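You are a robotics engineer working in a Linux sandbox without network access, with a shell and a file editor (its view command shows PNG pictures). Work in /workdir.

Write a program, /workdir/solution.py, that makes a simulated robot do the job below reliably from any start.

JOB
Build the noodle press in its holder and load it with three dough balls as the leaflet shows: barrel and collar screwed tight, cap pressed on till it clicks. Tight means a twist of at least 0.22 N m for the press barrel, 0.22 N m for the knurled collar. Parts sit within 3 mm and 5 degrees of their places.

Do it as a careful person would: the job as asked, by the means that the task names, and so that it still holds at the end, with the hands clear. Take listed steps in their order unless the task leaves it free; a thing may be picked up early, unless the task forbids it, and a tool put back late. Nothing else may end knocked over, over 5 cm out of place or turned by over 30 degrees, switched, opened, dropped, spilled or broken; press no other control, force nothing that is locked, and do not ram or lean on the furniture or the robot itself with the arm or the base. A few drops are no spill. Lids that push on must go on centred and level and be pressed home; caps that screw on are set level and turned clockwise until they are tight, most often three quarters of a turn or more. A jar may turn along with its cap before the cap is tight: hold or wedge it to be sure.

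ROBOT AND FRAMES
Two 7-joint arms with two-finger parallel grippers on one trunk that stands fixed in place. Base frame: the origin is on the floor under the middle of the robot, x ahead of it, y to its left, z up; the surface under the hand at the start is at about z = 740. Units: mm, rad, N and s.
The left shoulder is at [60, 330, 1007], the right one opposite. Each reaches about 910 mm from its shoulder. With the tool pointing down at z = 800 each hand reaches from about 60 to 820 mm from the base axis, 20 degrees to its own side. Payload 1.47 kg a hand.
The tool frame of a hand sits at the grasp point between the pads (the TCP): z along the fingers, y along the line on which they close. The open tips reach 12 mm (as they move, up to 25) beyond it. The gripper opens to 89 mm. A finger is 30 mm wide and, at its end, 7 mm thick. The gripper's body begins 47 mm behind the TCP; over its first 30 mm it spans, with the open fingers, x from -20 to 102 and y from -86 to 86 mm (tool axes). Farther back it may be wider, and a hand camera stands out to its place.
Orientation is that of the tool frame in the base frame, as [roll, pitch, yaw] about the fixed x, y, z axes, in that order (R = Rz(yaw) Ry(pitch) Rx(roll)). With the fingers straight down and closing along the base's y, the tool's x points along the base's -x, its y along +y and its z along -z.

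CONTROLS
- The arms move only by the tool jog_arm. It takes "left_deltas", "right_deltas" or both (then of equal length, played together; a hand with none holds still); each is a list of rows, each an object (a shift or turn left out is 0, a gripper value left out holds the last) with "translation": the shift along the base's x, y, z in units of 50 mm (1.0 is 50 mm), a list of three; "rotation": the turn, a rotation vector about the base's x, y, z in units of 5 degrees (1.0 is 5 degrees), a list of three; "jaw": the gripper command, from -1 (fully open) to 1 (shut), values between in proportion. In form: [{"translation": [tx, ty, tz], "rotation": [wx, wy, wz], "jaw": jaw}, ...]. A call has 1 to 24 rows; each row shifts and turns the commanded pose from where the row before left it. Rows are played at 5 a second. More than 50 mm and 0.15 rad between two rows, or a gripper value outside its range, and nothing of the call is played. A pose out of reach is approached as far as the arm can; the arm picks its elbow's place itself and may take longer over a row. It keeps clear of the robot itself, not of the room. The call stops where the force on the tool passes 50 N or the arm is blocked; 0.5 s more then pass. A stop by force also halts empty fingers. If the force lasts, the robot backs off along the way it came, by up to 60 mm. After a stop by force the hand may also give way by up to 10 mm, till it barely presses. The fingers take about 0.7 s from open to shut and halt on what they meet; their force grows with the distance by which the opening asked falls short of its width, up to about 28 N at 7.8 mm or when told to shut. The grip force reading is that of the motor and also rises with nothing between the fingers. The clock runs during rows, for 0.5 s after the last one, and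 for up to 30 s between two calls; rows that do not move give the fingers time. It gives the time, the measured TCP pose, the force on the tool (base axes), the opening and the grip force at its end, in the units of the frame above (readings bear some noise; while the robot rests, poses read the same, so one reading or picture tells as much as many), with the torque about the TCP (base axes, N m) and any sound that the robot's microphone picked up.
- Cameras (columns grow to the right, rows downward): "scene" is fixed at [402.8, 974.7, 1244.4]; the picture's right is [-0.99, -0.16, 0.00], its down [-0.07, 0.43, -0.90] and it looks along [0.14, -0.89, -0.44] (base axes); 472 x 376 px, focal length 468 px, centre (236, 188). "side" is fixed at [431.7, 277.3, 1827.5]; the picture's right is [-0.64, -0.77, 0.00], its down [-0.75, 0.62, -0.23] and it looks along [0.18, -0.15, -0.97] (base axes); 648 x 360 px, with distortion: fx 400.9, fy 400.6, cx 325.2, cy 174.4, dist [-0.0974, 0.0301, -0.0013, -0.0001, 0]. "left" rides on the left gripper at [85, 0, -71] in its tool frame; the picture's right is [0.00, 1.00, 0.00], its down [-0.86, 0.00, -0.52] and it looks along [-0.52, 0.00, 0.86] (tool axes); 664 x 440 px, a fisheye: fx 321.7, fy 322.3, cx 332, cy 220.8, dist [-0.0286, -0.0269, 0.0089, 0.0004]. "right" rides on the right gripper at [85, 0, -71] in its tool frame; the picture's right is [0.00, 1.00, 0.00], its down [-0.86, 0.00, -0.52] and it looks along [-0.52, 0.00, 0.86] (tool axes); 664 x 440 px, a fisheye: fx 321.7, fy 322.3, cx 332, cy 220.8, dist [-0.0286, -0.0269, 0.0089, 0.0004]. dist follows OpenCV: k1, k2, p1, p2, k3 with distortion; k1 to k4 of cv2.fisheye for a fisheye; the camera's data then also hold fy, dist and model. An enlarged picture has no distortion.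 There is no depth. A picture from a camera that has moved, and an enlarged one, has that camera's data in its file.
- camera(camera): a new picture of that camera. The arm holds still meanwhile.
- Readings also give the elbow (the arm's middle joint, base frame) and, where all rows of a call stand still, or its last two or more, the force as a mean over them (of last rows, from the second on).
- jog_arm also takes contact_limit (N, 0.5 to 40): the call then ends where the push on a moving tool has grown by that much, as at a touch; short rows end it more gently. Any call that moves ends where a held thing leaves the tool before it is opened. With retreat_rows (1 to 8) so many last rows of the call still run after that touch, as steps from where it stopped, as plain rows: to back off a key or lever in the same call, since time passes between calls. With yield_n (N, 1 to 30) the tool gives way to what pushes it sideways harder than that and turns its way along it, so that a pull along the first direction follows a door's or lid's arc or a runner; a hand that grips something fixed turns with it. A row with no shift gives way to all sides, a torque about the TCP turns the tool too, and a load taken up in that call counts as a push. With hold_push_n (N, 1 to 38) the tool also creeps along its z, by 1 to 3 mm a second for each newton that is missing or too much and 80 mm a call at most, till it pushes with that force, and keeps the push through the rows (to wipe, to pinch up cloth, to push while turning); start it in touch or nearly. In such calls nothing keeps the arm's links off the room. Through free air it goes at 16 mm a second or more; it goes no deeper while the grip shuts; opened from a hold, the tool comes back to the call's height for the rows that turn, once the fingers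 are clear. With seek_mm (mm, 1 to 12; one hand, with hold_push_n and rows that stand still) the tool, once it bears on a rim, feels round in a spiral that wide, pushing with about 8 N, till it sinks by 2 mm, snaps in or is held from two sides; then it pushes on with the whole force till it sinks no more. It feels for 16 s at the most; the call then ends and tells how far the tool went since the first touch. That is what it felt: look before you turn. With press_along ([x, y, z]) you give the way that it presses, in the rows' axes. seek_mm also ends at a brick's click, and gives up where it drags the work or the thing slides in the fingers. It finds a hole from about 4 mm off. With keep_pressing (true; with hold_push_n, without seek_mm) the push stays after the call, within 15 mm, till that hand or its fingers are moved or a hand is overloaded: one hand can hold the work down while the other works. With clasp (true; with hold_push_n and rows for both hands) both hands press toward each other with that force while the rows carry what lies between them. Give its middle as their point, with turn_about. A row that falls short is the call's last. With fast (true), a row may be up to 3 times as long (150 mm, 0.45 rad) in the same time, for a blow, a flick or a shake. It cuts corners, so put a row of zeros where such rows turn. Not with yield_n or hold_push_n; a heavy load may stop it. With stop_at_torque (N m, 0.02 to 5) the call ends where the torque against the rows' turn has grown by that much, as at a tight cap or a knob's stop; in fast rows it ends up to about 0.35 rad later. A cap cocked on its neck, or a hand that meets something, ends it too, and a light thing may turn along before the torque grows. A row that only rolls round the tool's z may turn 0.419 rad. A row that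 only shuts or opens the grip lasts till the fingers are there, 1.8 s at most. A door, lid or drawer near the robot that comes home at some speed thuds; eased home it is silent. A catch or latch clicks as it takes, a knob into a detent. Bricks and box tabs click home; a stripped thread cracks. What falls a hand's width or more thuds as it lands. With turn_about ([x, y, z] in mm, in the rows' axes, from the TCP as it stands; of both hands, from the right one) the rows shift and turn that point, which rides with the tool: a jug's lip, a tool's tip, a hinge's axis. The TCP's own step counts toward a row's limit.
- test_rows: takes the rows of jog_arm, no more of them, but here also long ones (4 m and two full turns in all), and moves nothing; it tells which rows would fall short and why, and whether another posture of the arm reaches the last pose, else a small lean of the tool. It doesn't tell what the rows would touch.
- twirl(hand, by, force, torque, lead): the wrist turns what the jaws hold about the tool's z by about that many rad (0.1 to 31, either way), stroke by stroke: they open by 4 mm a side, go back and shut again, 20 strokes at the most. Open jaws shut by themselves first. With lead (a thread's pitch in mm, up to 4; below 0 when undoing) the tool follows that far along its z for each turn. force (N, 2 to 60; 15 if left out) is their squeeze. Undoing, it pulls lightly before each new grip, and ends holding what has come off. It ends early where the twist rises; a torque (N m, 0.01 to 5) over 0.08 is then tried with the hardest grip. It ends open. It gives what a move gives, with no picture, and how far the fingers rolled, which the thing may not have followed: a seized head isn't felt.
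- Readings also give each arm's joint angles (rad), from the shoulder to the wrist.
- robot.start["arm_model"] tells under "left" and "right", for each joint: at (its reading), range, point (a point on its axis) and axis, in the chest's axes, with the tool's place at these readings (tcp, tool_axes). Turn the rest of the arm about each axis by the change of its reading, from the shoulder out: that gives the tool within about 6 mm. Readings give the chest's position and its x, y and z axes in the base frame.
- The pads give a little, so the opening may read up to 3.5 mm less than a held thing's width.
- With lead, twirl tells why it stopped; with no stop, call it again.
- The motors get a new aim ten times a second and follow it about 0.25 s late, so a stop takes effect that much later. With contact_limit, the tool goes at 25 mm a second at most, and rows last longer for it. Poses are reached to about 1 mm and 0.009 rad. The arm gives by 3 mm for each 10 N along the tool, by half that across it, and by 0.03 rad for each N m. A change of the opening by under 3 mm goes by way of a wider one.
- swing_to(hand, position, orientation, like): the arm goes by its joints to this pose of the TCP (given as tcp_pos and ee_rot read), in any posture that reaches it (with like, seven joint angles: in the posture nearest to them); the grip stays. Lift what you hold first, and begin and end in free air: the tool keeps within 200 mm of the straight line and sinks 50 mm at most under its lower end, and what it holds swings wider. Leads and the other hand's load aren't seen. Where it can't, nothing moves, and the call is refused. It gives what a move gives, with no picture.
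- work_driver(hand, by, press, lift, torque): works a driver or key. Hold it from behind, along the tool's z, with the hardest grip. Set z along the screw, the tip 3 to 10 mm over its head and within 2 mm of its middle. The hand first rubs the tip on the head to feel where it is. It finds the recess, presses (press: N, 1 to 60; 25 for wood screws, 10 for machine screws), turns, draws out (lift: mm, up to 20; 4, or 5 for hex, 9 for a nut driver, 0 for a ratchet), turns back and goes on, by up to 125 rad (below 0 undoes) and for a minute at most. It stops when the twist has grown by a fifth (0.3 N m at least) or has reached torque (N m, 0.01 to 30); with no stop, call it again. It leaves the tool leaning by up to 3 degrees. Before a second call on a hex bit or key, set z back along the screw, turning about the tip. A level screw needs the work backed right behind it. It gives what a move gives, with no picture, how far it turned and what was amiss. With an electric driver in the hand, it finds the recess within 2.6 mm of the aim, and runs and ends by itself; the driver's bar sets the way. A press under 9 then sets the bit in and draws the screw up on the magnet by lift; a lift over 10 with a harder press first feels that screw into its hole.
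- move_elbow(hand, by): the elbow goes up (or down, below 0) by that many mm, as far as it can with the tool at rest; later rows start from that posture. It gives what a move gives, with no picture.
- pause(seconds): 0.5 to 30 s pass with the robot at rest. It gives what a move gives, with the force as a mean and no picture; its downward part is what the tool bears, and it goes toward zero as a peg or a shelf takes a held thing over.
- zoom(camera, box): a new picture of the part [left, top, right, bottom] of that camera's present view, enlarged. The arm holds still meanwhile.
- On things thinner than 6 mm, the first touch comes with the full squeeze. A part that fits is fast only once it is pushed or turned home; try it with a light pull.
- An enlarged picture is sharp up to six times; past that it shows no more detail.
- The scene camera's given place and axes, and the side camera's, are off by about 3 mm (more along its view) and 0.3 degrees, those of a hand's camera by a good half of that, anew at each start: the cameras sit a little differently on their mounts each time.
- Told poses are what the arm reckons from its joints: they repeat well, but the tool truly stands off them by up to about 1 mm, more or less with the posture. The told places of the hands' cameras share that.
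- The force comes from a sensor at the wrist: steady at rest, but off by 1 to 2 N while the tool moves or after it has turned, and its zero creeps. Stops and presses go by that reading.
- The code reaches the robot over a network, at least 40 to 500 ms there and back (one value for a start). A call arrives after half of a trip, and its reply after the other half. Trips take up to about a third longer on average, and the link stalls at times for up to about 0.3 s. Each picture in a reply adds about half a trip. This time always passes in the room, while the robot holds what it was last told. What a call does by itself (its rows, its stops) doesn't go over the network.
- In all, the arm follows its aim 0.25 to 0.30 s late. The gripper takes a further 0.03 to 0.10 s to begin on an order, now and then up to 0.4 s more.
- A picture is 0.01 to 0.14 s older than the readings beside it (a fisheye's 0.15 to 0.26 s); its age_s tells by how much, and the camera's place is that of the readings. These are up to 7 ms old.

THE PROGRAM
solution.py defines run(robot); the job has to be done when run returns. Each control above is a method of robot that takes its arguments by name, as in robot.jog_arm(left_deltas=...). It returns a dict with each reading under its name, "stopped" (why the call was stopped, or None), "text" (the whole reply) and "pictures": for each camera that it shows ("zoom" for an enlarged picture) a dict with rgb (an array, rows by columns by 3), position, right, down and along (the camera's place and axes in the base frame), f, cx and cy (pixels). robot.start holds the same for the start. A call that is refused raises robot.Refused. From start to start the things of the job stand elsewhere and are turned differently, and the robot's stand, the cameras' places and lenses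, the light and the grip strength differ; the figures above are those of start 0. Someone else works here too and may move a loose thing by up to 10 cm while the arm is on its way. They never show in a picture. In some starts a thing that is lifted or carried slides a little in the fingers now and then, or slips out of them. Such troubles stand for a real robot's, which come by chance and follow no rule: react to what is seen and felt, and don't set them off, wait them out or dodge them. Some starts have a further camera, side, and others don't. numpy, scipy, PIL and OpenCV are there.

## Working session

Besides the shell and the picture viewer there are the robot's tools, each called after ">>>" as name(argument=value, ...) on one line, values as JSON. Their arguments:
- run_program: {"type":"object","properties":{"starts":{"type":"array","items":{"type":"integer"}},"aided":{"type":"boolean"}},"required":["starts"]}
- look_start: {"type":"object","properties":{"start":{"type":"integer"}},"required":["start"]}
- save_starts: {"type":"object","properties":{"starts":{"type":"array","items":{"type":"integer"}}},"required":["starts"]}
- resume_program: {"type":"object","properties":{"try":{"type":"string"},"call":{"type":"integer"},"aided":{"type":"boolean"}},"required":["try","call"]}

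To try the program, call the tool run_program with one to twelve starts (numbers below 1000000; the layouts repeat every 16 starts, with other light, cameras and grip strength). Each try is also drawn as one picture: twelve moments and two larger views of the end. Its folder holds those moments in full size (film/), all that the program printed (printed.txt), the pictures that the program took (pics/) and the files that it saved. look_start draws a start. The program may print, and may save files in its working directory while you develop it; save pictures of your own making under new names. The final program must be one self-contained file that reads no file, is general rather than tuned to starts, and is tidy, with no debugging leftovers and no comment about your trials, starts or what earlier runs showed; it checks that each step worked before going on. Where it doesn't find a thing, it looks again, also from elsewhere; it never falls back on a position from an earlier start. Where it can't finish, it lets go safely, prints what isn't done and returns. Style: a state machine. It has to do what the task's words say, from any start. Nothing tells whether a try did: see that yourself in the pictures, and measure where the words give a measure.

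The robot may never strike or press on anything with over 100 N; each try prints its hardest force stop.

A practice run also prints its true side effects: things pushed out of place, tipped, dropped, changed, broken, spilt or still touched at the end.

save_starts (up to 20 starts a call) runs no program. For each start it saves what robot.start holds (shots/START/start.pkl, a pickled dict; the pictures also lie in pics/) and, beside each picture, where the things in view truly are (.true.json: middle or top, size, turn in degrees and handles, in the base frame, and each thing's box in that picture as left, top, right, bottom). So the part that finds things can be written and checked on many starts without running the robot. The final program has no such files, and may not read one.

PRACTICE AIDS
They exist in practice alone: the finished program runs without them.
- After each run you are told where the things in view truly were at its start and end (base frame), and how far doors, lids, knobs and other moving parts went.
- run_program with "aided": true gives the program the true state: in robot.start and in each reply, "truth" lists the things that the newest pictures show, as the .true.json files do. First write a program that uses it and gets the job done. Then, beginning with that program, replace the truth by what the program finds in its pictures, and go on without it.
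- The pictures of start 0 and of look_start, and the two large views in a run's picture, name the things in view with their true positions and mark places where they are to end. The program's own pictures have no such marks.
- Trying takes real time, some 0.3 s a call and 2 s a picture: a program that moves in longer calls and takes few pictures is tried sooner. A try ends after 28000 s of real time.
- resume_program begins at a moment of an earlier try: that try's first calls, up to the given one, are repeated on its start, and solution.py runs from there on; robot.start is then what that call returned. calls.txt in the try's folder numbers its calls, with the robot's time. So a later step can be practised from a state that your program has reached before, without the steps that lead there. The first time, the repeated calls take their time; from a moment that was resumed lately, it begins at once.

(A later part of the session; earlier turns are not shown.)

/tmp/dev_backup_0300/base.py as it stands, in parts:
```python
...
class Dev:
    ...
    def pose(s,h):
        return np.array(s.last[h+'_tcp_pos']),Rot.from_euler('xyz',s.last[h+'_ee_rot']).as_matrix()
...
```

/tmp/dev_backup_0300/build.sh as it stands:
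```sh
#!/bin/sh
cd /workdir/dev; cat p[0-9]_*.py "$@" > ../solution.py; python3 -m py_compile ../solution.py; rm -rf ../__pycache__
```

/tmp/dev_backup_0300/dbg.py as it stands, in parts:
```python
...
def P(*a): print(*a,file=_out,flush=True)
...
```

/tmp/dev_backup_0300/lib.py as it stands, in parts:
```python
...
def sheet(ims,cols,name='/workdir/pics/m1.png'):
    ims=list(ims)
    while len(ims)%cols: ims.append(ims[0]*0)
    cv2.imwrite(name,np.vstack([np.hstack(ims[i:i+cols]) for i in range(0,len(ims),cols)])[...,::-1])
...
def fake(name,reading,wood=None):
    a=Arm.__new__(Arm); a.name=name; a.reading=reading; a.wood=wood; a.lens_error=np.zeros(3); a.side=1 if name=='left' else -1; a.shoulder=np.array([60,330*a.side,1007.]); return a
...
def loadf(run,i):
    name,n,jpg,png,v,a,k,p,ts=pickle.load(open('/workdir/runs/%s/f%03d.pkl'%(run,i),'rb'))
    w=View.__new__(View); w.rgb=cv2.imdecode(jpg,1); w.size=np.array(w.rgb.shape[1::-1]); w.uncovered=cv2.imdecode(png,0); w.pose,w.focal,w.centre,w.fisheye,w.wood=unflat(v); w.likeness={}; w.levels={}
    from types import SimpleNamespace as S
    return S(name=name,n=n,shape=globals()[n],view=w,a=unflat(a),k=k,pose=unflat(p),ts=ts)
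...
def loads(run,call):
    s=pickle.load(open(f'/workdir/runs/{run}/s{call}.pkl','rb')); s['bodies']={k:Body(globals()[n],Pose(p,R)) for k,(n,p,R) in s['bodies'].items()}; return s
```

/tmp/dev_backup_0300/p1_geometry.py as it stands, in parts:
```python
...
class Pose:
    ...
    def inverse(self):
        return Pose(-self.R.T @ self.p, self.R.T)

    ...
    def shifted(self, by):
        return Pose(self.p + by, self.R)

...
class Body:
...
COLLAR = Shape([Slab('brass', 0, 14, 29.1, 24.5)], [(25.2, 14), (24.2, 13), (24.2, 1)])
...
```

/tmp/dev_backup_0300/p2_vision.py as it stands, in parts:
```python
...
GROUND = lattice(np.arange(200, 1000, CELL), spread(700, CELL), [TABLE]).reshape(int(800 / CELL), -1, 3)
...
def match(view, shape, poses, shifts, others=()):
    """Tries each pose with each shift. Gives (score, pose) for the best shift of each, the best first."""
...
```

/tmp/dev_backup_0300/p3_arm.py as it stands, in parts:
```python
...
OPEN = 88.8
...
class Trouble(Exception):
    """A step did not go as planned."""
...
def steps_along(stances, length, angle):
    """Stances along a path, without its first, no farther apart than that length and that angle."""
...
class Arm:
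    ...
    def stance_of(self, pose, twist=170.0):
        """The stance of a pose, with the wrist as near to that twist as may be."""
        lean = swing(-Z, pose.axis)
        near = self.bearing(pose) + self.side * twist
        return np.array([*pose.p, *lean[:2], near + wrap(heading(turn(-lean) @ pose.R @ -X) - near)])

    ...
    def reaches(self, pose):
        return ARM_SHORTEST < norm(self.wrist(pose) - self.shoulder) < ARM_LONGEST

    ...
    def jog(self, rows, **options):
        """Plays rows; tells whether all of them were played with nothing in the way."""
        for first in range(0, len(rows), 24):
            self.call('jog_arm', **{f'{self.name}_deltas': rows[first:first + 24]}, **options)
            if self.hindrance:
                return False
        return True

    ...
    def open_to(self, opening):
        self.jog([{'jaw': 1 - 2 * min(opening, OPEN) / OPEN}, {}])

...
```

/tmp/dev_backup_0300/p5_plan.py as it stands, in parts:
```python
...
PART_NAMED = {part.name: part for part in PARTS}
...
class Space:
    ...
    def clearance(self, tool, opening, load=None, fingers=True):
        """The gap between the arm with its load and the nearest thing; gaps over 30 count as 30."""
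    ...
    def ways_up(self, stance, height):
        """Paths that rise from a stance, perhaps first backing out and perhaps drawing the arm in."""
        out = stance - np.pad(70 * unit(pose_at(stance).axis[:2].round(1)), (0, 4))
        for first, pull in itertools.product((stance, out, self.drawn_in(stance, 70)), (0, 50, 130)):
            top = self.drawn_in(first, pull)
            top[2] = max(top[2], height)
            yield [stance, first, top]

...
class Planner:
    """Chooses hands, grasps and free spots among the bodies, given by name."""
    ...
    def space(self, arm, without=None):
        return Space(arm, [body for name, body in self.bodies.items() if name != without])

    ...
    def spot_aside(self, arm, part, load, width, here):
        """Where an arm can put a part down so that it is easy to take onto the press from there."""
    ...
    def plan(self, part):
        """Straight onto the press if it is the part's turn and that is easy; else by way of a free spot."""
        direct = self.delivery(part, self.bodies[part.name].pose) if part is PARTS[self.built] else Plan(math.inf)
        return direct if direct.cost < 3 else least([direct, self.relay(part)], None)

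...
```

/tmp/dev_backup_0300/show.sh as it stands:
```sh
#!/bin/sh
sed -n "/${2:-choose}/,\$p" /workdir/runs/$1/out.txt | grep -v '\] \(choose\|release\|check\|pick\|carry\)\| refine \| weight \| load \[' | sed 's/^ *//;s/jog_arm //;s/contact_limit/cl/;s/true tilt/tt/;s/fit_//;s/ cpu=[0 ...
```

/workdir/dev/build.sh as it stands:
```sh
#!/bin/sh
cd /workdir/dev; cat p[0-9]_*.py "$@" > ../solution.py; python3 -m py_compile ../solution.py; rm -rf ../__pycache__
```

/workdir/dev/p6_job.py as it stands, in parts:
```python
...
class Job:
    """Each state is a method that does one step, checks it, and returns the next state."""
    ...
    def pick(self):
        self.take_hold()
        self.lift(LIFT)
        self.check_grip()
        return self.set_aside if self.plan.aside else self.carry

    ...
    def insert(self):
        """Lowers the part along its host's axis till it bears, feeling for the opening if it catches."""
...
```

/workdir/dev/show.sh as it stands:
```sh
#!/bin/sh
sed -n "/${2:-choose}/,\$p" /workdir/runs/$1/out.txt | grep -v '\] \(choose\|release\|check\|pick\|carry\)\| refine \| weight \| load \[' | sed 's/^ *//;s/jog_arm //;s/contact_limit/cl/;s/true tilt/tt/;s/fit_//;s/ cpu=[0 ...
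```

```bash
cd /workdir; ls start0/pics shots | head -30; ls runs/032_start22 | grep -v '^f[0-9]\|^s[0-9]'; ls runs/032_start22/film; python3 -c "
import json,glob
f=sorted(glob.glob('/workdir/shots/*/pics/*scene.true.json'))[0]; d=json.load(open(f)); print(f); print(json.dumps(d)[:2500])"
```

```text
shots:
0
1
10
11
12
13
14
15
2
3
4
5
6
7
8
9

start0/pics:
000_left.json
000_left.png
000_right.json
000_right.png
000_scene.json
000_scene.png
000_side.json
000_side.png
calls.txt
film
film.png
out.txt
pics
printed.txt
solution.py
00_0s.png
01_42s.png
02_79s.png
03_115s.png
04_163s.png
05_237s.png
06_385s.png
07_560s.png
08_758s.png
09_888s.png
10_1038s.png
11_1177s.png
/workdir/shots/0/pics/000_scene.true.json
{"time_s": 0.0, "things": [{"name": "six-sided die ring", "centre": [510.0, 435.0, 757.0], "size": [56.0, 65.0, 35.0], "yaw": 161.0, "tilt": 0, "foot_top_z": [740.0, 775.0], "box": [201, 299, 244, 341]}, {"name": "seven-hole die", "centre": [494.0, 349.0, 747.0], "size": [39.0, 39.0, 14.0], "yaw": -22.0, "tilt": 0, "foot_top_z": [740.0, 754.0], "box": [230, 279, 253, 300]}, {"name": "rubber seal", "centre": [610.0, 256.0, 742.0], "size": [57.0, 57.0, 5.0], "yaw": 73.0, "tilt": 0, "foot_top_z": [740.0, 745.0], "box": [173, 245, 203, 264]}, {"name": "dark handle yoke", "centre": [779.0, 342.0, 749.0], "size": [310.0, 72.0, 18.0], "yaw": -95.0, "tilt": 0, "foot_top_z": [740.0, 758.0], "box": [21, 223, 129, 334]}, {"name": "stiff dough ball", "centre": [498.0, 205.0, 754.0], "size": [28.0, 28.0, 28.0], "yaw": 47.0, "tilt": 0, "foot_top_z": [740.0, 768.0], "box": [243, 233, 257, 247]}, {"name": "stiff dough ball", "centre": [658.0, -8.0, 754.0], "size": [28.0, 28.0, 28.0], "yaw": -22.0, "tilt": 0, "foot_top_z": [740.0, 768.0], "box": [190, 181, 201, 193]}, {"name": "stiff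 dough ball", "centre": [624.0, -241.0, 754.0], "size": [28.0, 28.0, 28.0], "yaw": 53.0, "tilt": 0, "foot_top_z": [740.0, 768.0], "box": [222, 147, 232, 157]}, {"name": "plunger peg", "centre": [581.0, 16.0, 792.0], "size": [36.0, 36.0, 105.0], "yaw": 62.0, "tilt": 0, "foot_top_z": [740.0, 845.0], "box": [218, 157, 233, 202]}, {"name": "pale plunger bar", "centre": [764.0, -105.0, 748.0], "size": [310.0, 52.0, 16.0], "yaw": -93.0, "tilt": 0, "foot_top_z": [740.0, 756.0], "box": [137, 147, 188, 199]}, {"name": "press barrel", "centre": [512.0, 76.0, 803.0], "size": [56.0, 56.0, 127.0], "yaw": 90.0, "tilt": 0, "foot_top_z": [740.0, 867.0], "box": [239, 156, 265, 220]}, {"name": "knurled collar", "centre": [675.0, -115.0, 747.0], "size": [58.0, 58.0, 14.0], "yaw": -86.0, "tilt": 0, "foot_top_z": [740.0, 754.0], "box": [188, 164, 210, 178]}, {"name": "plunger cap", "centre": [466.0, -20.0, 750.0], "size": [26.0, 26.0, 21.0], "yaw": -102.0, "tilt": 0, "foot_top_z": [740.0, 761.0], "box": [270, 186, 282, 198]}]}
```

View /workdir/runs/032_start22/film.png

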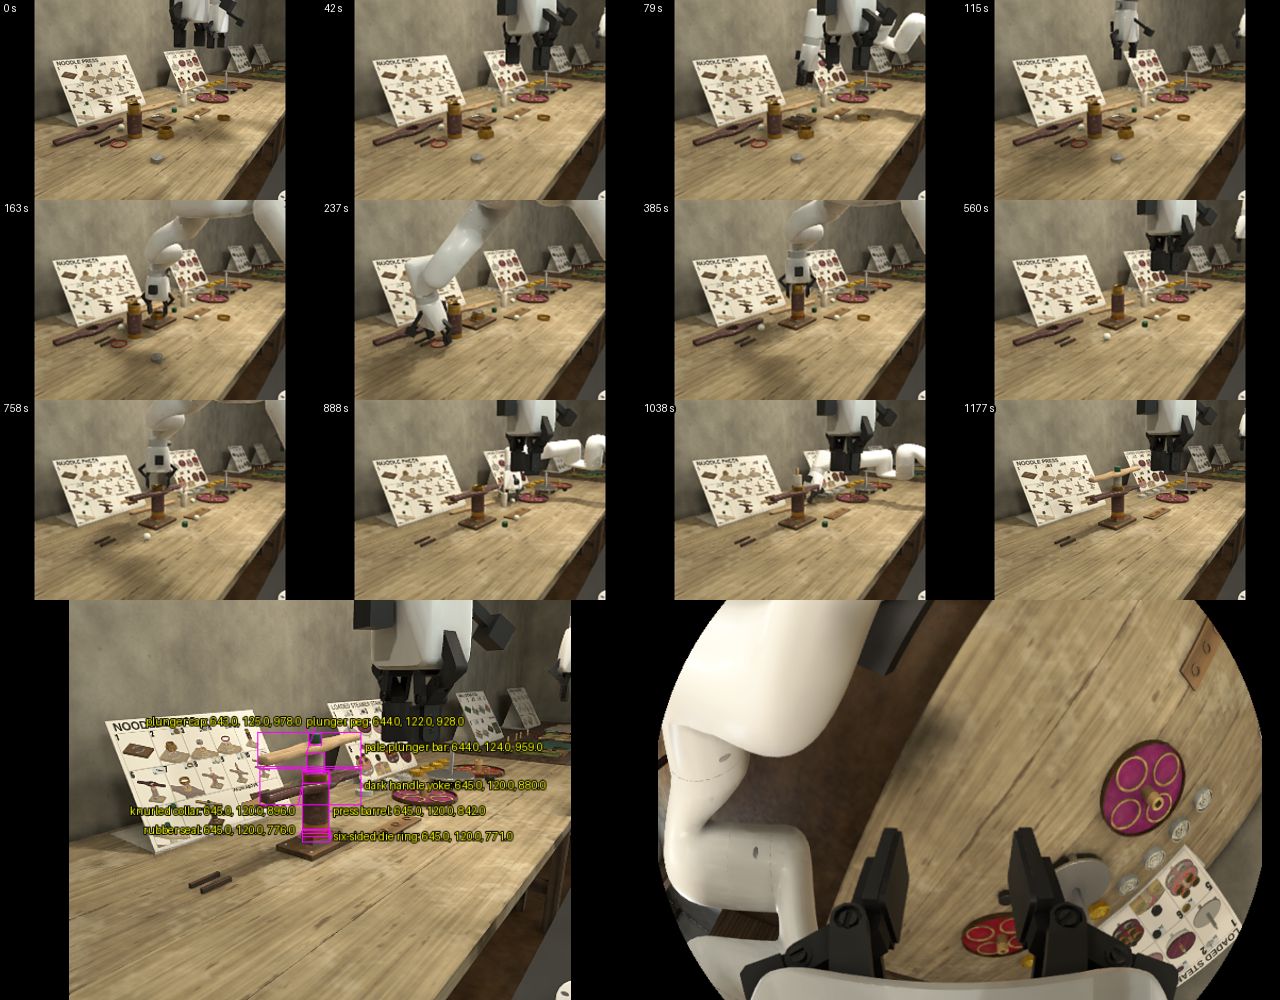

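```bash
cd /workdir/dev; cat > x2.py <<'E'

# ---- stress: drop parts once on the way
_rng=np.random.default_rng(int(time.time()))
_dropped=set(); _DROP=None
_carry=Job.carry
def _carry2(self):
    n=self.part.name
    if n in _dropped or (_DROP and n not in _DROP): return _carry(self)
    arm=self.arm
    def travel(stances):
        del arm.travel
        _dropped.add(n)
        rows=arm.rows(stances,30,8); k=int(_rng.integers(2,len(rows)+1)); rows=rows[:k]
        rows[-2]['jaw']=1-2*min(OPEN,arm.opening+10)/OPEN
        arm.jog(rows); arm.open_to(max(0,self.plan.grasp.width-self.part.squeeze))
        P('  DROPPED',n,'row',k,arm.pose.p)
        raise Trouble('dropped on purpose')
    arm.travel=travel
    try: return _carry(self)
    finally: arm.__dict__.pop('travel',None)
Job.carry=_carry2
E
./build.sh dbg.py x2.py
```

```text
(no output)
```

>>> run_program(starts=[23,24,25,26], aided=true)

```text
start 23: the program ran to its end; ended at 697 s after 348 calls; force stops 0; side effects: none; picture: runs/033_start23/film.png
truly, at the start (base frame, mm): six-sided die ring middle [360.0, 261.0, 757.0], turned -122.0 degrees; seven-hole die middle [538.0, 302.0, 747.0], turned -98.0 degrees; rubber seal middle [588.0, 402.0, 749.0], turned 90.0 degrees; dark handle yoke middle [723.0, 233.0, 749.0], turned 88.0 degrees; stiff dough ball middle [441.0, -72.0, 754.0], turned 90.0 degrees; stiff dough ball middle [384.0, -212.0, 754.0], turned -37.0 degrees; stiff dough ball middle [526.0, 148.0, 754.0], turned -40.0 degrees; plunger peg middle [592.0, -210.0, 792.0], turned 120.0 degrees; pale plunger bar middle [688.0, -104.0, 748.0], turned -93.0 degrees; press barrel middle [626.0, 286.0, 803.0], turned -118.0 degrees; knurled collar middle [595.0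, -60.0, 747.0], turned -111.0 degrees; plunger cap middle [464.0, 195.0, 750.0], turned -164.0 degrees
truly, at the end (base frame, mm): six-sided die ring middle [595.0, 120.0, 771.0], turned 149.0 degrees; seven-hole die middle [596.0, 120.0, 789.0], turned 29.0 degrees; rubber seal middle [595.0, 120.0, 776.0], turned 27.0 degrees; dark handle yoke middle [596.0, 120.0, 880.0], turned 90.0 degrees; stiff dough ball middle [447.0, -90.0, 754.0], turned -171.0 degrees; stiff dough ball middle [384.0, -212.0, 754.0], turned -37.0 degrees; stiff dough ball middle [336.0, -107.0, 754.0], turned -86.0 degrees; plunger peg middle [592.0, -210.0, 792.0], turned 120.0 degrees; pale plunger bar middle [688.0, -104.0, 748.0], turned -93.0 degrees; press barrel middle [595.0, 120.0, 842.0], turned -132.0 degrees; knurled collar middle [529.0, 221.0, 747.0], turned 52.0 degrees; plunger cap middle [465.0, 174.0, 750.0], turned 172.0 degrees; purple lined steaming tray middle [580.0, -395.0, 765.0], turned -96.0 degrees
die ring: dropped on purpose
die: dropped on purpose
seal: dropped on purpose
barrel: dropped on purpose
yoke: dropped on purpose
collar: dropped on purpose
collar: the right arm has no free way
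collar: the right arm has no free way
collar: the right arm has no free way
collar: the right arm has no free way
collar: the right arm has no free way
collar: the right arm has no free way
collar: the right arm has no free way
collar: the right arm has no free way
collar: the right arm has no free way
Not done: collar, dough ball 1, dough ball 2, dough ball 3, peg, bar, cap

start 24: the program ran to its end; ended at 2250 s after 1109 calls; force stops 0; side effects: np ball3 on the floor; picture: runs/033_start24/film.png
truly, at the start (base frame, mm): six-sided die ring middle [550.0, 242.0, 757.0], turned 115.0 degrees; seven-hole die middle [451.0, 365.0, 747.0], turned -150.0 degrees; rubber seal middle [604.0, 449.0, 742.0], turned 67.0 degrees; dark handle yoke middle [782.0, 373.0, 749.0], turned -93.0 degrees; stiff dough ball middle [679.0, -53.0, 754.0], turned 143.0 degrees; stiff dough ball middle [413.0, 98.0, 754.0], turned -177.0 degrees; stiff dough ball middle [528.0, 146.0, 754.0], turned -103.0 degrees; plunger peg middle [671.0, 39.0, 792.0], turned 179.0 degrees; pale plunger bar middle [782.0, -8.0, 748.0], turned -90.0 degrees; press barrel middle [684.0, 340.0, 803.0], turned -108.0 degrees; knurled collar middle [447.0, 191.0, 747.0], turned -75.0 degrees; plunger cap middle [687.0, -131.0, 750.0], turned 108.0 degrees
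truly, at the end (base frame, mm): six-sided die ring middle [645.0, 170.0, 771.0], turned -88.0 degrees; seven-hole die middle [645.0, 170.0, 789.0], turned 153.0 degrees; rubber seal middle [646.0, 170.0, 776.0], turned 17.0 degrees; dark handle yoke middle [645.0, 170.0, 880.0], turned -91.0 degrees; stiff dough ball middle [643.0, 172.0, 810.0], turned 164.0 degrees; stiff dough ball middle [95.0, -146.0, 60.0], turned -122.0 degrees; stiff dough ball middle [-66.0, 288.0, 14.0], turned 9.0 degrees; plunger peg middle [490.0, 40.0, 793.0], turned 164.0 degrees; pale plunger bar middle [782.0, -8.0, 748.0], turned -90.0 degrees; press barrel middle [645.0, 170.0, 842.0], turned -121.0 degrees; knurled collar middle [645.0, 170.0, 896.0], turned -54.0 degrees; plunger cap middle [687.0, -131.0, 750.0], turned 108.0 degrees
die ring: dropped on purpose
die ring: it is not where it was put down
die ring: the left arm stopped on its way: stopped in row 15 (left hand): the held thing left the tool; the commanded pose is now the measured one
die ring: it is not seen in its place
die ring: it is not where it was put down
die: the left arm stopped as it drew back: stopped in row 6 (left hand): the held thing left the tool; the commanded pose is now the measured one
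die: dropped on purpose
seal: dropped on purpose
barrel: dropped on purpose
yoke: dropped on purpose
yoke: it has slid in the fingers
collar: dropped on purpose
dough ball 1: dropped on purpose
dough ball 2: it is not seen in its place
dough ball 2: it is not seen in its place
dough ball 2: it is not seen in its place
dough ball 2: it is not seen in its place
dough ball 2: it is not seen in its place
dough ball 2: it is not seen in its place
dough ball 2: it is not seen in its place
dough ball 2: it is not seen in its place
dough ball 2: it is not seen in its place
dough ball 2: it is not seen in its place
Not done: dough ball 2, dough ball 3, peg, bar, cap

start 25: the program ran to its end; ended at 1676 s after 733 calls; force stops 0; side effects: np bar was dropped, not set down; np peg was dropped, not set down; np yoke was dropped, not set down; np collar was dropped, not set down; picture: runs/033_start25/film.png
truly, at the start (base frame, mm): six-sided die ring middle [558.0, 246.0, 757.0], turned -140.0 degrees; seven-hole die middle [617.0, 506.0, 747.0], turned -76.0 degrees; rubber seal middle [699.0, 430.0, 748.0], turned 75.0 degrees; dark handle yoke middle [837.0, 358.0, 749.0], turned -85.0 degrees; stiff dough ball middle [664.0, -10.0, 754.0], turned 119.0 degrees; stiff dough ball middle [583.0, 74.0, 754.0], turned 136.0 degrees; stiff dough ball middle [520.0, -121.0, 754.0], turned -27.0 degrees; plunger peg middle [563.0, -57.0, 792.0], turned -132.0 degrees; pale plunger bar middle [821.0, -82.0, 748.0], turned 79.0 degrees; press barrel middle [688.0, 306.0, 803.0], turned 75.0 degrees; knurled collar middle [489.0, 35.0, 747.0], turned -162.0 degrees; plunger cap middle [453.0, -195.0, 750.0], turned -141.0 degrees
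truly, at the end (base frame, mm): six-sided die ring middle [695.0, 120.0, 771.0], turned -30.0 degrees; seven-hole die middle [695.0, 120.0, 789.0], turned -89.0 degrees; rubber seal middle [694.0, 120.0, 776.0], turned -160.0 degrees; dark handle yoke middle [695.0, 120.0, 880.0], turned -91.0 degrees; stiff dough ball middle [697.0, 116.0, 810.0], turned -147.0 degrees; stiff dough ball middle [694.0, 125.0, 836.0], turned -171.0 degrees; plunger peg middle [695.0, 122.0, 928.0], turned -158.0 degrees; pale plunger bar middle [695.0, 124.0, 959.0], turned 90.0 degrees; press barrel middle [695.0, 120.0, 842.0], turned 59.0 degrees; knurled collar middle [695.0, 120.0, 896.0], turned 173.0 degrees; plunger cap middle [695.0, 125.0, 978.0], turned -119.0 degrees
die ring: dropped on purpose
die: dropped on purpose
seal: dropped on purpose
barrel: dropped on purpose
yoke: it is not properly between the fingers, which are 0 mm apart
yoke: dropped on purpose
yoke: it has slid in the fingers
collar: dropped on purpose
dough ball 1: dropped on purpose
dough ball 2: dropped on purpose
dough ball 3: dropped on purpose
peg: dropped on purpose
bar: dropped on purpose
cap: dropped on purpose
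The press is built and loaded.

start 26: the program ran to its end; ended at 2040 s after 829 calls; force stops 0; side effects: np peg is still touched; np peg was dropped, not set down; np collar was dropped, not set down; np die was dropped, not set down; picture: runs/033_start26/film.png
truly, at the start (base frame, mm): six-sided die ring middle [483.0, 177.0, 757.0], turned 10.0 degrees; seven-hole die middle [543.0, 303.0, 747.0], turned 56.0 degrees; rubber seal middle [624.0, 283.0, 752.0], turned 97.0 degrees; dark handle yoke middle [744.0, 197.0, 749.0], turned -93.0 degrees; stiff dough ball middle [334.0, -218.0, 754.0], turned 97.0 degrees; stiff dough ball middle [531.0, -157.0, 762.0], turned 72.0 degrees; stiff dough ball middle [618.0, -195.0, 754.0], turned 159.0 degrees; plunger peg middle [464.0, -169.0, 792.0], turned -76.0 degrees; pale plunger bar middle [738.0, -183.0, 748.0], turned 91.0 degrees; press barrel middle [630.0, 140.0, 803.0], turned 39.0 degrees; knurled collar middle [449.0, -20.0, 747.0], turned 144.0 degrees; plunger cap middle [581.0, -105.0, 750.0], turned -66.0 degrees
truly, at the end (base frame, mm): six-sided die ring middle [595.0, 20.0, 771.0], turned -150.0 degrees; seven-hole die middle [596.0, 20.0, 789.0], turned -89.0 degrees; rubber seal middle [595.0, 20.0, 776.0], turned 133.0 degrees; dark handle yoke middle [595.0, 19.0, 880.0], turned 126.0 degrees; stiff dough ball middle [592.0, 22.0, 863.0], turned 18.0 degrees; stiff dough ball middle [591.0, 22.0, 810.0], turned 171.0 degrees; stiff dough ball middle [599.0, 17.0, 836.0], turned -163.0 degrees; plunger peg middle [132.0, -268.0, 758.0], turned -143.0 degrees; pale plunger bar middle [738.0, -183.0, 748.0], turned 91.0 degrees; press barrel middle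 [595.0, 20.0, 842.0], turned -1.0 degrees; knurled collar middle [595.0, 19.0, 896.0], turned 91.0 degrees; plunger cap middle [450.0, 80.0, 750.0], turned -52.0 degrees; purple lined steaming tray middle [580.0, -495.0, 765.0], turned -96.0 degrees
die ring: dropped on purpose
die: dropped on purpose
seal: dropped on purpose
barrel: dropped on purpose
yoke: dropped on purpose
collar: dropped on purpose
collar: it did not get tight at the end of its thread
collar: it did not get tight at the end of its thread
dough ball 1: dropped on purpose
dough ball 2: dropped on purpose
dough ball 2: the fingers met something on the way down
dough ball 2: the fingers met something on the way down
dough ball 3: dropped on purpose
peg: dropped on purpose
peg: it is not seen in its place
peg: it is not seen in its place
peg: it is not seen in its place
peg: it is not seen in its place
peg: it is not seen in its place
peg: it is not seen in its place
peg: it is not seen in its place
peg: it is not seen in its place
peg: it is not seen in its place
Not done: peg, bar, cap
```

```bash
cd /workdir/dev; ./show.sh 033_start23 "DROPPED collar" 170 | head -24; echo ======; ./show.sh 033_start26 "DROPPED collar" 200 | head -75
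```

```text
DROPPED collar row 14 [556.3 158.4 948.9]
TROUBLE dropped on purpose
[289 t=581] recover collar
[289 t=581] search collar
#71 loose COLLAR [525.2 216.7 747.0] tilt 0.0 yaw -0.0 e 0.92 c 1.00 err [-1.8 -1.3 -0.0] tt 0 yaw 52.0
[293 t=586] approach collar
#72 loose COLLAR [530.0 218.0 747.0] tilt 0.0 yaw 0.0 e 0.60 c 1.00 err [ 3.0 -0.0 0.0] tt 0 yaw 52.0
plan right cost 5.9 grasp 0.6 lean 15 twist 69 open 74 aside
[305 t=614] set_aside collar
TROUBLE the right arm has no free way
[305 t=614] recover collar
[306 t=616] set_aside collar
TROUBLE the right arm has no free way
[306 t=616] recover collar
[307 t=618] set_aside collar
TROUBLE the right arm has no free way
[307 t=618] recover collar
[308 t=621] set_aside collar
TROUBLE the right arm has no free way
[308 t=621] recover collar
[312 t=630] search collar
#73 loose COLLAR [530.3 218.5 747.0] tilt 0.0 yaw 0.0 e 0.77 c 1.00 err [ 2.3 -0.5 0.0] tt 0 yaw 52.0
[313 t=630] approach collar
#74 loose COLLAR [531.3 219.1 747.0] tilt 0.0 yaw 0.0 e 0.80 c 1.00 err [3.3 0.1 0.0] tt 0 yaw 52.0
======
DROPPED collar row 19 [581.0 -33.4 978.4]
TROUBLE dropped on purpose
[343 t=725] recover collar
[343 t=725] search collar
#72 loose COLLAR [483.7 117.1 747.0] tilt 0.0 yaw 0.0 e 0.94 c 1.00 err [-1.3 1.1 0.0] tt 180 yaw 97.0
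[345 t=725] approach collar
#73 loose COLLAR [484.9 115.5 747.0] tilt 0.0 yaw -0.0 e 0.92 c 1.00 err [-0.1 -0.5 0.0] tt 180 yaw 97.0
plan left cost 0.7 grasp 0.0 lean 0 twist 57 open 74 
#75 freely COLLAR [578.4 71.2 934.1] tilt 0.4 yaw 76.0 e 0.96 c 1.00 err [-0.6 -1.8 1.1] tt 180 yaw 173.0
#76 level BARREL [594.4 18.7 842.5] tilt 0.0 yaw 90.6 e 0.62 c 0.79 err [-0.6 -1.3 0.5] tt 0 yaw 0.0
[360 t=755] insert collar
[364 t=764] screw collar
365 {'hold_push_n': 8} [596.4, 19.4, 911.6] F [-2.8, 0.5, 7.3] w 58.0
366 twirl {} [595.8, 20.2, 911.8] F [0.1, -0.1, -0.4] w 72.5 fingers rolled: 6.283 strokes: 4
367 twirl {} [595.3, 20.4, 912.0] F [0.1, -0.3, 0.0] w 72.5 fingers rolled: 6.283 strokes: 4
368 twirl {} [594.4, 19.3, 912.1] F [0.4, 0.1, -0.3] w 72.5 fingers rolled: 6.283 strokes: 4
369 twirl {} [595.9, 18.8, 912.7] F [0.1, 0.2, -0.1] w 72.5 fingers rolled: 6.283 strokes: 4
370 twirl {} [595.8, 20.1, 912.7] F [0.5, 0.0, -0.1] w 72.5 fingers rolled: 6.283 strokes: 4
371 twirl {'force': 40, 'lead': -3.0} [595.7, 19.7, 919.0] F [0.7, 0.6, 2.1] w 58.0 fingers rolled: -4.014 strokes: 2 stopped: it has come off its thread and is still held
TROUBLE it did not get tight at the end of its thread
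[372 t=919] recover collar
#78 freely COLLAR [579.6 70.3 932.8] tilt 2.0 yaw 75.6 e 0.96 c 1.00 err [-1.4 -1.7 1.8] tt 178 yaw 175.0
#79 level BARREL [594.0 18.7 842.5] tilt 0.0 yaw 90.6 e 0.62 c 0.90 err [-1.0 -1.3 0.5] tt 0 yaw -2.0
[377 t=929] insert collar
383 {'cl': 4} [596.3, 19.3, 928.9] F [-0.8, -0.1, -0.6] w 58.0 touch
#81 freely COLLAR [595.1 18.7 913.6] tilt 0.4 yaw 75.3 e 0.92 c 1.00 err [-0.9 -1.3 1.6] tt 179 yaw 175.0
385 {'hold_push_n': 6, 'seek_mm': 3} [595.1, 20.3, 912.4] F [-0.2, 0.1, 0.5] w 58.0 the left: [-1.2, 0.7, -16.5] stopped in row 3 (left hand): sank
[386 t=945] screw collar
387 {'hold_push_n': 8} [595.6, 20.2, 912.2] F [-0.2, -1.0, 6.8] w 58.0
388 twirl {} [595.9, 18.6, 913.7] F [0.2, -0.3, 0.0] w 72.0 fingers rolled: 6.283 strokes: 4
389 twirl {} [595.9, 18.1, 914.1] F [0.2, 0.0, 0.1] w 72.5 fingers rolled: 6.283 strokes: 4
390 twirl {} [595.5, 18.8, 917.2] F [-0.1, -0.2, -0.1] w 71.5 fingers rolled: 6.283 strokes: 4
391 twirl {} [595.4, 18.7, 920.5] F [-0.2, 0.0, -0.1] w 71.5 fingers rolled: 6.283 strokes: 4
392 twirl {} [596.0, 14.5, 930.9] F [-0.2, -0.4, -1.0] w 0.0 fingers rolled: 1.798 strokes: 3 stopped: the grip shut on nothing
393 twirl {'force': 40, 'lead': -3.0} [596.0, 14.5, 930.9] F [-0.1, -0.5, -0.9] w 0.0 fingers rolled: 0.0 strokes: 0 stopped: the jaws are shut, and hold nothing
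TROUBLE it did not get tight at the end of its thread
[394 t=1091] recover collar
[396 t=1095] search collar
#82 loose COLLAR [ 590.5 -428.9 747.0] tilt 0.0 yaw -0.0 e 0.38 c 0.40 err [ -4.5 -447.9 -149.0] tt 180 yaw 91.0
#83 loose COLLAR [ 767.2 -129.8 756.9] tilt 4.5 yaw 0.1 e 0.49 c 0.99 err [ 172.2 -148.8 -139.1] tt 180 yaw 91.0
#84 loose COLLAR [595.4 20.8 895.8] tilt 0.0 yaw -0.0 e 0.00 c 0.92 err [ 0.4 1.8 -0.2] tt 180 yaw 91.0
#85 loose COLLAR [ 581.6 -422.0 765.0] tilt 8.0 yaw 0.4 e 0.41 c 0.40 err [ -13.4 -441.0 -131.0] tt 180 yaw 91.0
#86 loose COLLAR [ 579.1 -415.3 761.7] tilt 11.3 yaw 1.4 e 0.38 c 0.54 err [ -15.9 -434.3 -134.3] tt 180 yaw 91.0
#87 loose COLLAR [ 585.6 -431.7 747.0] tilt 0.0 yaw -0.0 e 0.29 c 0.38 err [ -9.4 -450.7 -149.0] tt 180 yaw 91.0
#88 loose COLLAR [ 585.7 -431.6 747.0] tilt 0.0 yaw -0.0 e 0.33 c 0.36 err [ -9.3 -450.6 -149.0] tt 180 yaw 91.0
[426 t=1151] inspect collar
#89 freely COLLAR [595.7 17.8 898.0] tilt 0.3 yaw 90.6 e 0.82 c 0.86 err [ 0.7 -1.2 2.0] tt 180 yaw 91.0
[429 t=1158] accept collar
[429 t=1158] square collar
#90 freely YOKE [599.2 25.4 881.4] tilt 1.8 yaw 99.6 e 0.20 c 0.25 err [4.2 6.4 1.4] tt 0 yaw 126.0
[430 t=1158] approach dough ball 1
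#91 loose BALL [ 411.8 -242.6 753.9] tilt 0.0 yaw 75.0 e 0.82 c 0.98 err [ 2.8 -2.6 -0.1] tt 1 yaw 147.0
plan left cost 0.8 grasp 0.0 lean 0 twist 58 open 44 
DROPPED dough ball 1 row 6 [ 407.6 -136.1 873.9]
TROUBLE dropped on purpose
[443 t=1181] recover dough ball 1
[445 t=1185] search dough ball 1
#92 loose BALL [ 406.4 -137.3 753.8] tilt 0.0 yaw 0.0 e 0.97 c 0.99 err [-0.6 -0.3 -0.2] tt 125 yaw -162.0
[447 t=1185] approach dough ball 1
#93 loose BALL [ 407.2 -137.3 753.9] tilt 0.0 yaw 0.0 e 0.94 c 1.00 err [ 0.2 -0.3 -0.1] tt 125 yaw -162.0
plan right cost 0.9 grasp 0.6 lean 15 twist 83 open 44 
#95 freely BALL [610.6 -39.4 933.5] tilt 0.3 yaw -29.6 e 0.64 c 0.80 err [ 1.6 -8.4 -6.5] tt 124 yaw 169.0
#96 level BARREL [594.4 19.7 842.5] tilt 0.0 yaw 90.6 e 0.60 c 0.79 err [-0.6 -0.3 0.5] tt 0 yaw -1.0
[461 t=1213] insert dough ball 1
468 {} [595.6, 18.8, 935.2] F [-0.1, 0.2, 0.1] w 42.3 heard: thud
#97 level BARREL [594.7 20.4 842.5] tilt 0.0 yaw 90.6 e 0.47 c 1.00 err [-0.3 0.4 0.5] tt 0 yaw -1.0
[472 t=1228] accept dough ball 1
[472 t=1228] approach dough ball 2
#99 loose BALL [ 617.2 -194.1 753.9] tilt 0.0 yaw 0.0 e 0.94 c 0.83 err [-0.8 0.9 -0.1] tt 0 yaw 159.0
plan right cost 1.3 grasp 0.6 lean 15 twist 248 open 44 
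485 {} [609.0, -44.8, 956.2] F [0.9, 0.1, 1.4] w 37.3 heard: thud
DROPPED dough ball 2 row 29 [609.0 -44.7 956.6]
TROUBLE dropped on purpose
[486 t=1257] recover dough ball 2
[486 t=1257] search dough ball 2
```

```bash
cd /workdir/dev; ls ../runs/033_start23/s*.pkl | tr '\n' ' '; cat > t17.py <<'E'
from lib import *
def planner_of(run,call):
    s=loads(run,call); arms=[fake('left',None),fake('right',None)]
    bare=np.unpackbits(s['bare'])[:GROUND[...,0].size].reshape(GROUND.shape[:2]).astype(np.float32)
    return Planner(arms,s['bodies'],bare,s['built'],[]),s
if __name__=='__main__':
    pl,s=planner_of('033_start23',293); part=PART_NAMED['collar']
    plan=pl.plan(part); print(plan.cost,plan.arm.name,plan.pick.tool.p)
    load=Body(COLLAR,plan.pick.tool.inverse()*pl.bodies.pop('collar').pose); arm=plan.arm
    up=plan.pick.tool.shifted(30*Z)
    place=pl.spot_aside(arm,part,load,58,up.p); print(place.cost,place.hover.p)
    sp=pl.space(arm); a=arm.stance_of(up); b=arm.stance_of(place.hover); print(a,b)
    for st in (a,b):
        for path in sp.ways_up(st,1000):
            print([ (int(sp.clearance(t,58,load)) if arm.reaches(t) else -1) for t in map(pose_at,steps_along(path,15,8))])
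E
python3 t17.py
python3 - <<'E'
import sys; sys.path.insert(0,'/workdir/dev')
from lib import *
ims=[]
for run,i in [('033_start26',73),('033_start26',75),('033_start26',78)]:
    f=loadf(run,i); ims.append(cv2.resize(f.view.rgb,(500,500)))
import re
for run in ['033_start26','032_start19']:
    for l in open(f'/workdir/runs/{run}/out.txt'):
        m=re.match(r'\s*#(\d+) fit_(loose|freely) COLLAR',l)
        if m and int(m[1])>20 and (run!='033_start26' or int(m[1])<72): ims.append(cv2.resize(loadf(run,int(m[1])).view.rgb,(500,500)))
sheet(ims[:6],3)
E
```

```text
../runs/033_start23/s105.pkl ../runs/033_start23/s114.pkl ../runs/033_start23/s118.pkl ../runs/033_start23/s135.pkl ../runs/033_start23/s145.pkl ../runs/033_start23/s149.pkl ../runs/033_start23/s171.pkl ../runs/033_start23/s184.pkl ../runs/033_start23/s188.pkl ../runs/033_start23/s215.pkl ../runs/033_start23/s234.pkl ../runs/033_start23/s248.pkl ../runs/033_start23/s250.pkl ../runs/033_start23/s276.pkl ../runs/033_start23/s289.pkl ../runs/033_start23/s293.pkl ../runs/033_start23/s305.pkl ../runs/033_start23/s306.pkl ../runs/033_start23/s307.pkl ../runs/033_start23/s308.pkl ../runs/033_start23/s313.pkl ../runs/033_start23/s323.pkl ../runs/033_start23/s324.pkl ../runs/033_start23/s325.pkl ../runs/033_start23/s326.pkl ../runs/033_start23/s331.pkl ../runs/033_start23/s341.pkl ../runs/033_start23/s63.pkl ../runs/033_start23/s76.pkl ../runs/033_start23/s81.pkl 5.897736663691603 right [527.32 216.07 766.36]
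0.6292320653596908 [412.17 279.42 796.36]
[527.32 216.07 796.36  -3.88 -14.49 -15.  ] [412.17 279.42 796.36  -3.88 -14.49 -15.  ]
[13, 17, 19, 26, 29, 28, 25, 23, 26, 30, 30, -1, -1, -1, -1]
[13, 19, 24, 30, 30, 30, 30, 30, 30, 30, 30, 30, 30, 30, 30]
[13, 22, 27, 30, 30, 30, 30, 30, 30, 30, 30, 30, 30, 30, 30, 30, 30, 30]
[18, 13, 11, 12, 15, 27, 30, 30, 30, 30, 30, 30, 30, 30, 30, 30, -1, -1, -1]
[18, 13, 11, 12, 15, 25, 30, 30, 30, 30, 30, 30, 30, 30, 30, 30, 30, 30, 30]
[18, 13, 11, 12, 15, 22, 30, 30, 30, 30, 30, 30, 30, 30, 30, 30, 30, 30, 30, 30, 30, 30]
[15, 9, 9, 9, 9, 23, 30, 30, 30, 30, 30, 30, 30, 30, 30, 30, 30, 30, 30]
[15, 9, 9, 9, 9, 23, 30, 30, 30, 30, 30, 30, 30, 30, 30, 30, 30, 30, 30]
[15, 9, 9, 9, 9, 21, 30, 30, 30, 30, 30, 30, 30, 30, 30, 30, 30, 30, 30, 30, 30, 30]
[30, 30, 30, 30, 30, 30, 30, 30, 30, 30, 30, -1, -1, -1, -1]
[30, 30, 30, 30, 30, 30, 30, 30, 30, 30, 30, 30, 30, 30, 30]
[30, 30, 30, 30, 30, 30, 30, 30, 30, 30, 30, 30, 30, 30, 30, 30, 30, 30]
[30, 30, 30, 30, 30, 30, 30, 30, 30, 30, 30, 30, 30, 30, -1, -1, -1, -1, -1]
[30, 30, 30, 30, 30, 30, 30, 30, 30, 30, 30, 30, 30, 30, 30, 30, 30, 30, 30]
[30, 30, 30, 30, 30, 30, 30, 30, 30, 30, 30, 30, 30, 30, 30, 30, 30, 30, 30, 30, 30, 30]
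[30, 30, 30, 30, 30, 30, 30, 30, 30, 30, 30, 30, 30, 30, 30, 30, 30, 30, 30]
[30, 30, 30, 30, 30, 30, 30, 30, 30, 30, 30, 30, 30, 30, 30, 30, 30, 30, 30]
[30, 30, 30, 30, 30, 30, 30, 30, 30, 30, 30, 30, 30, 30, 30, 30, 30, 30, 30, 30, 30, 30]
```

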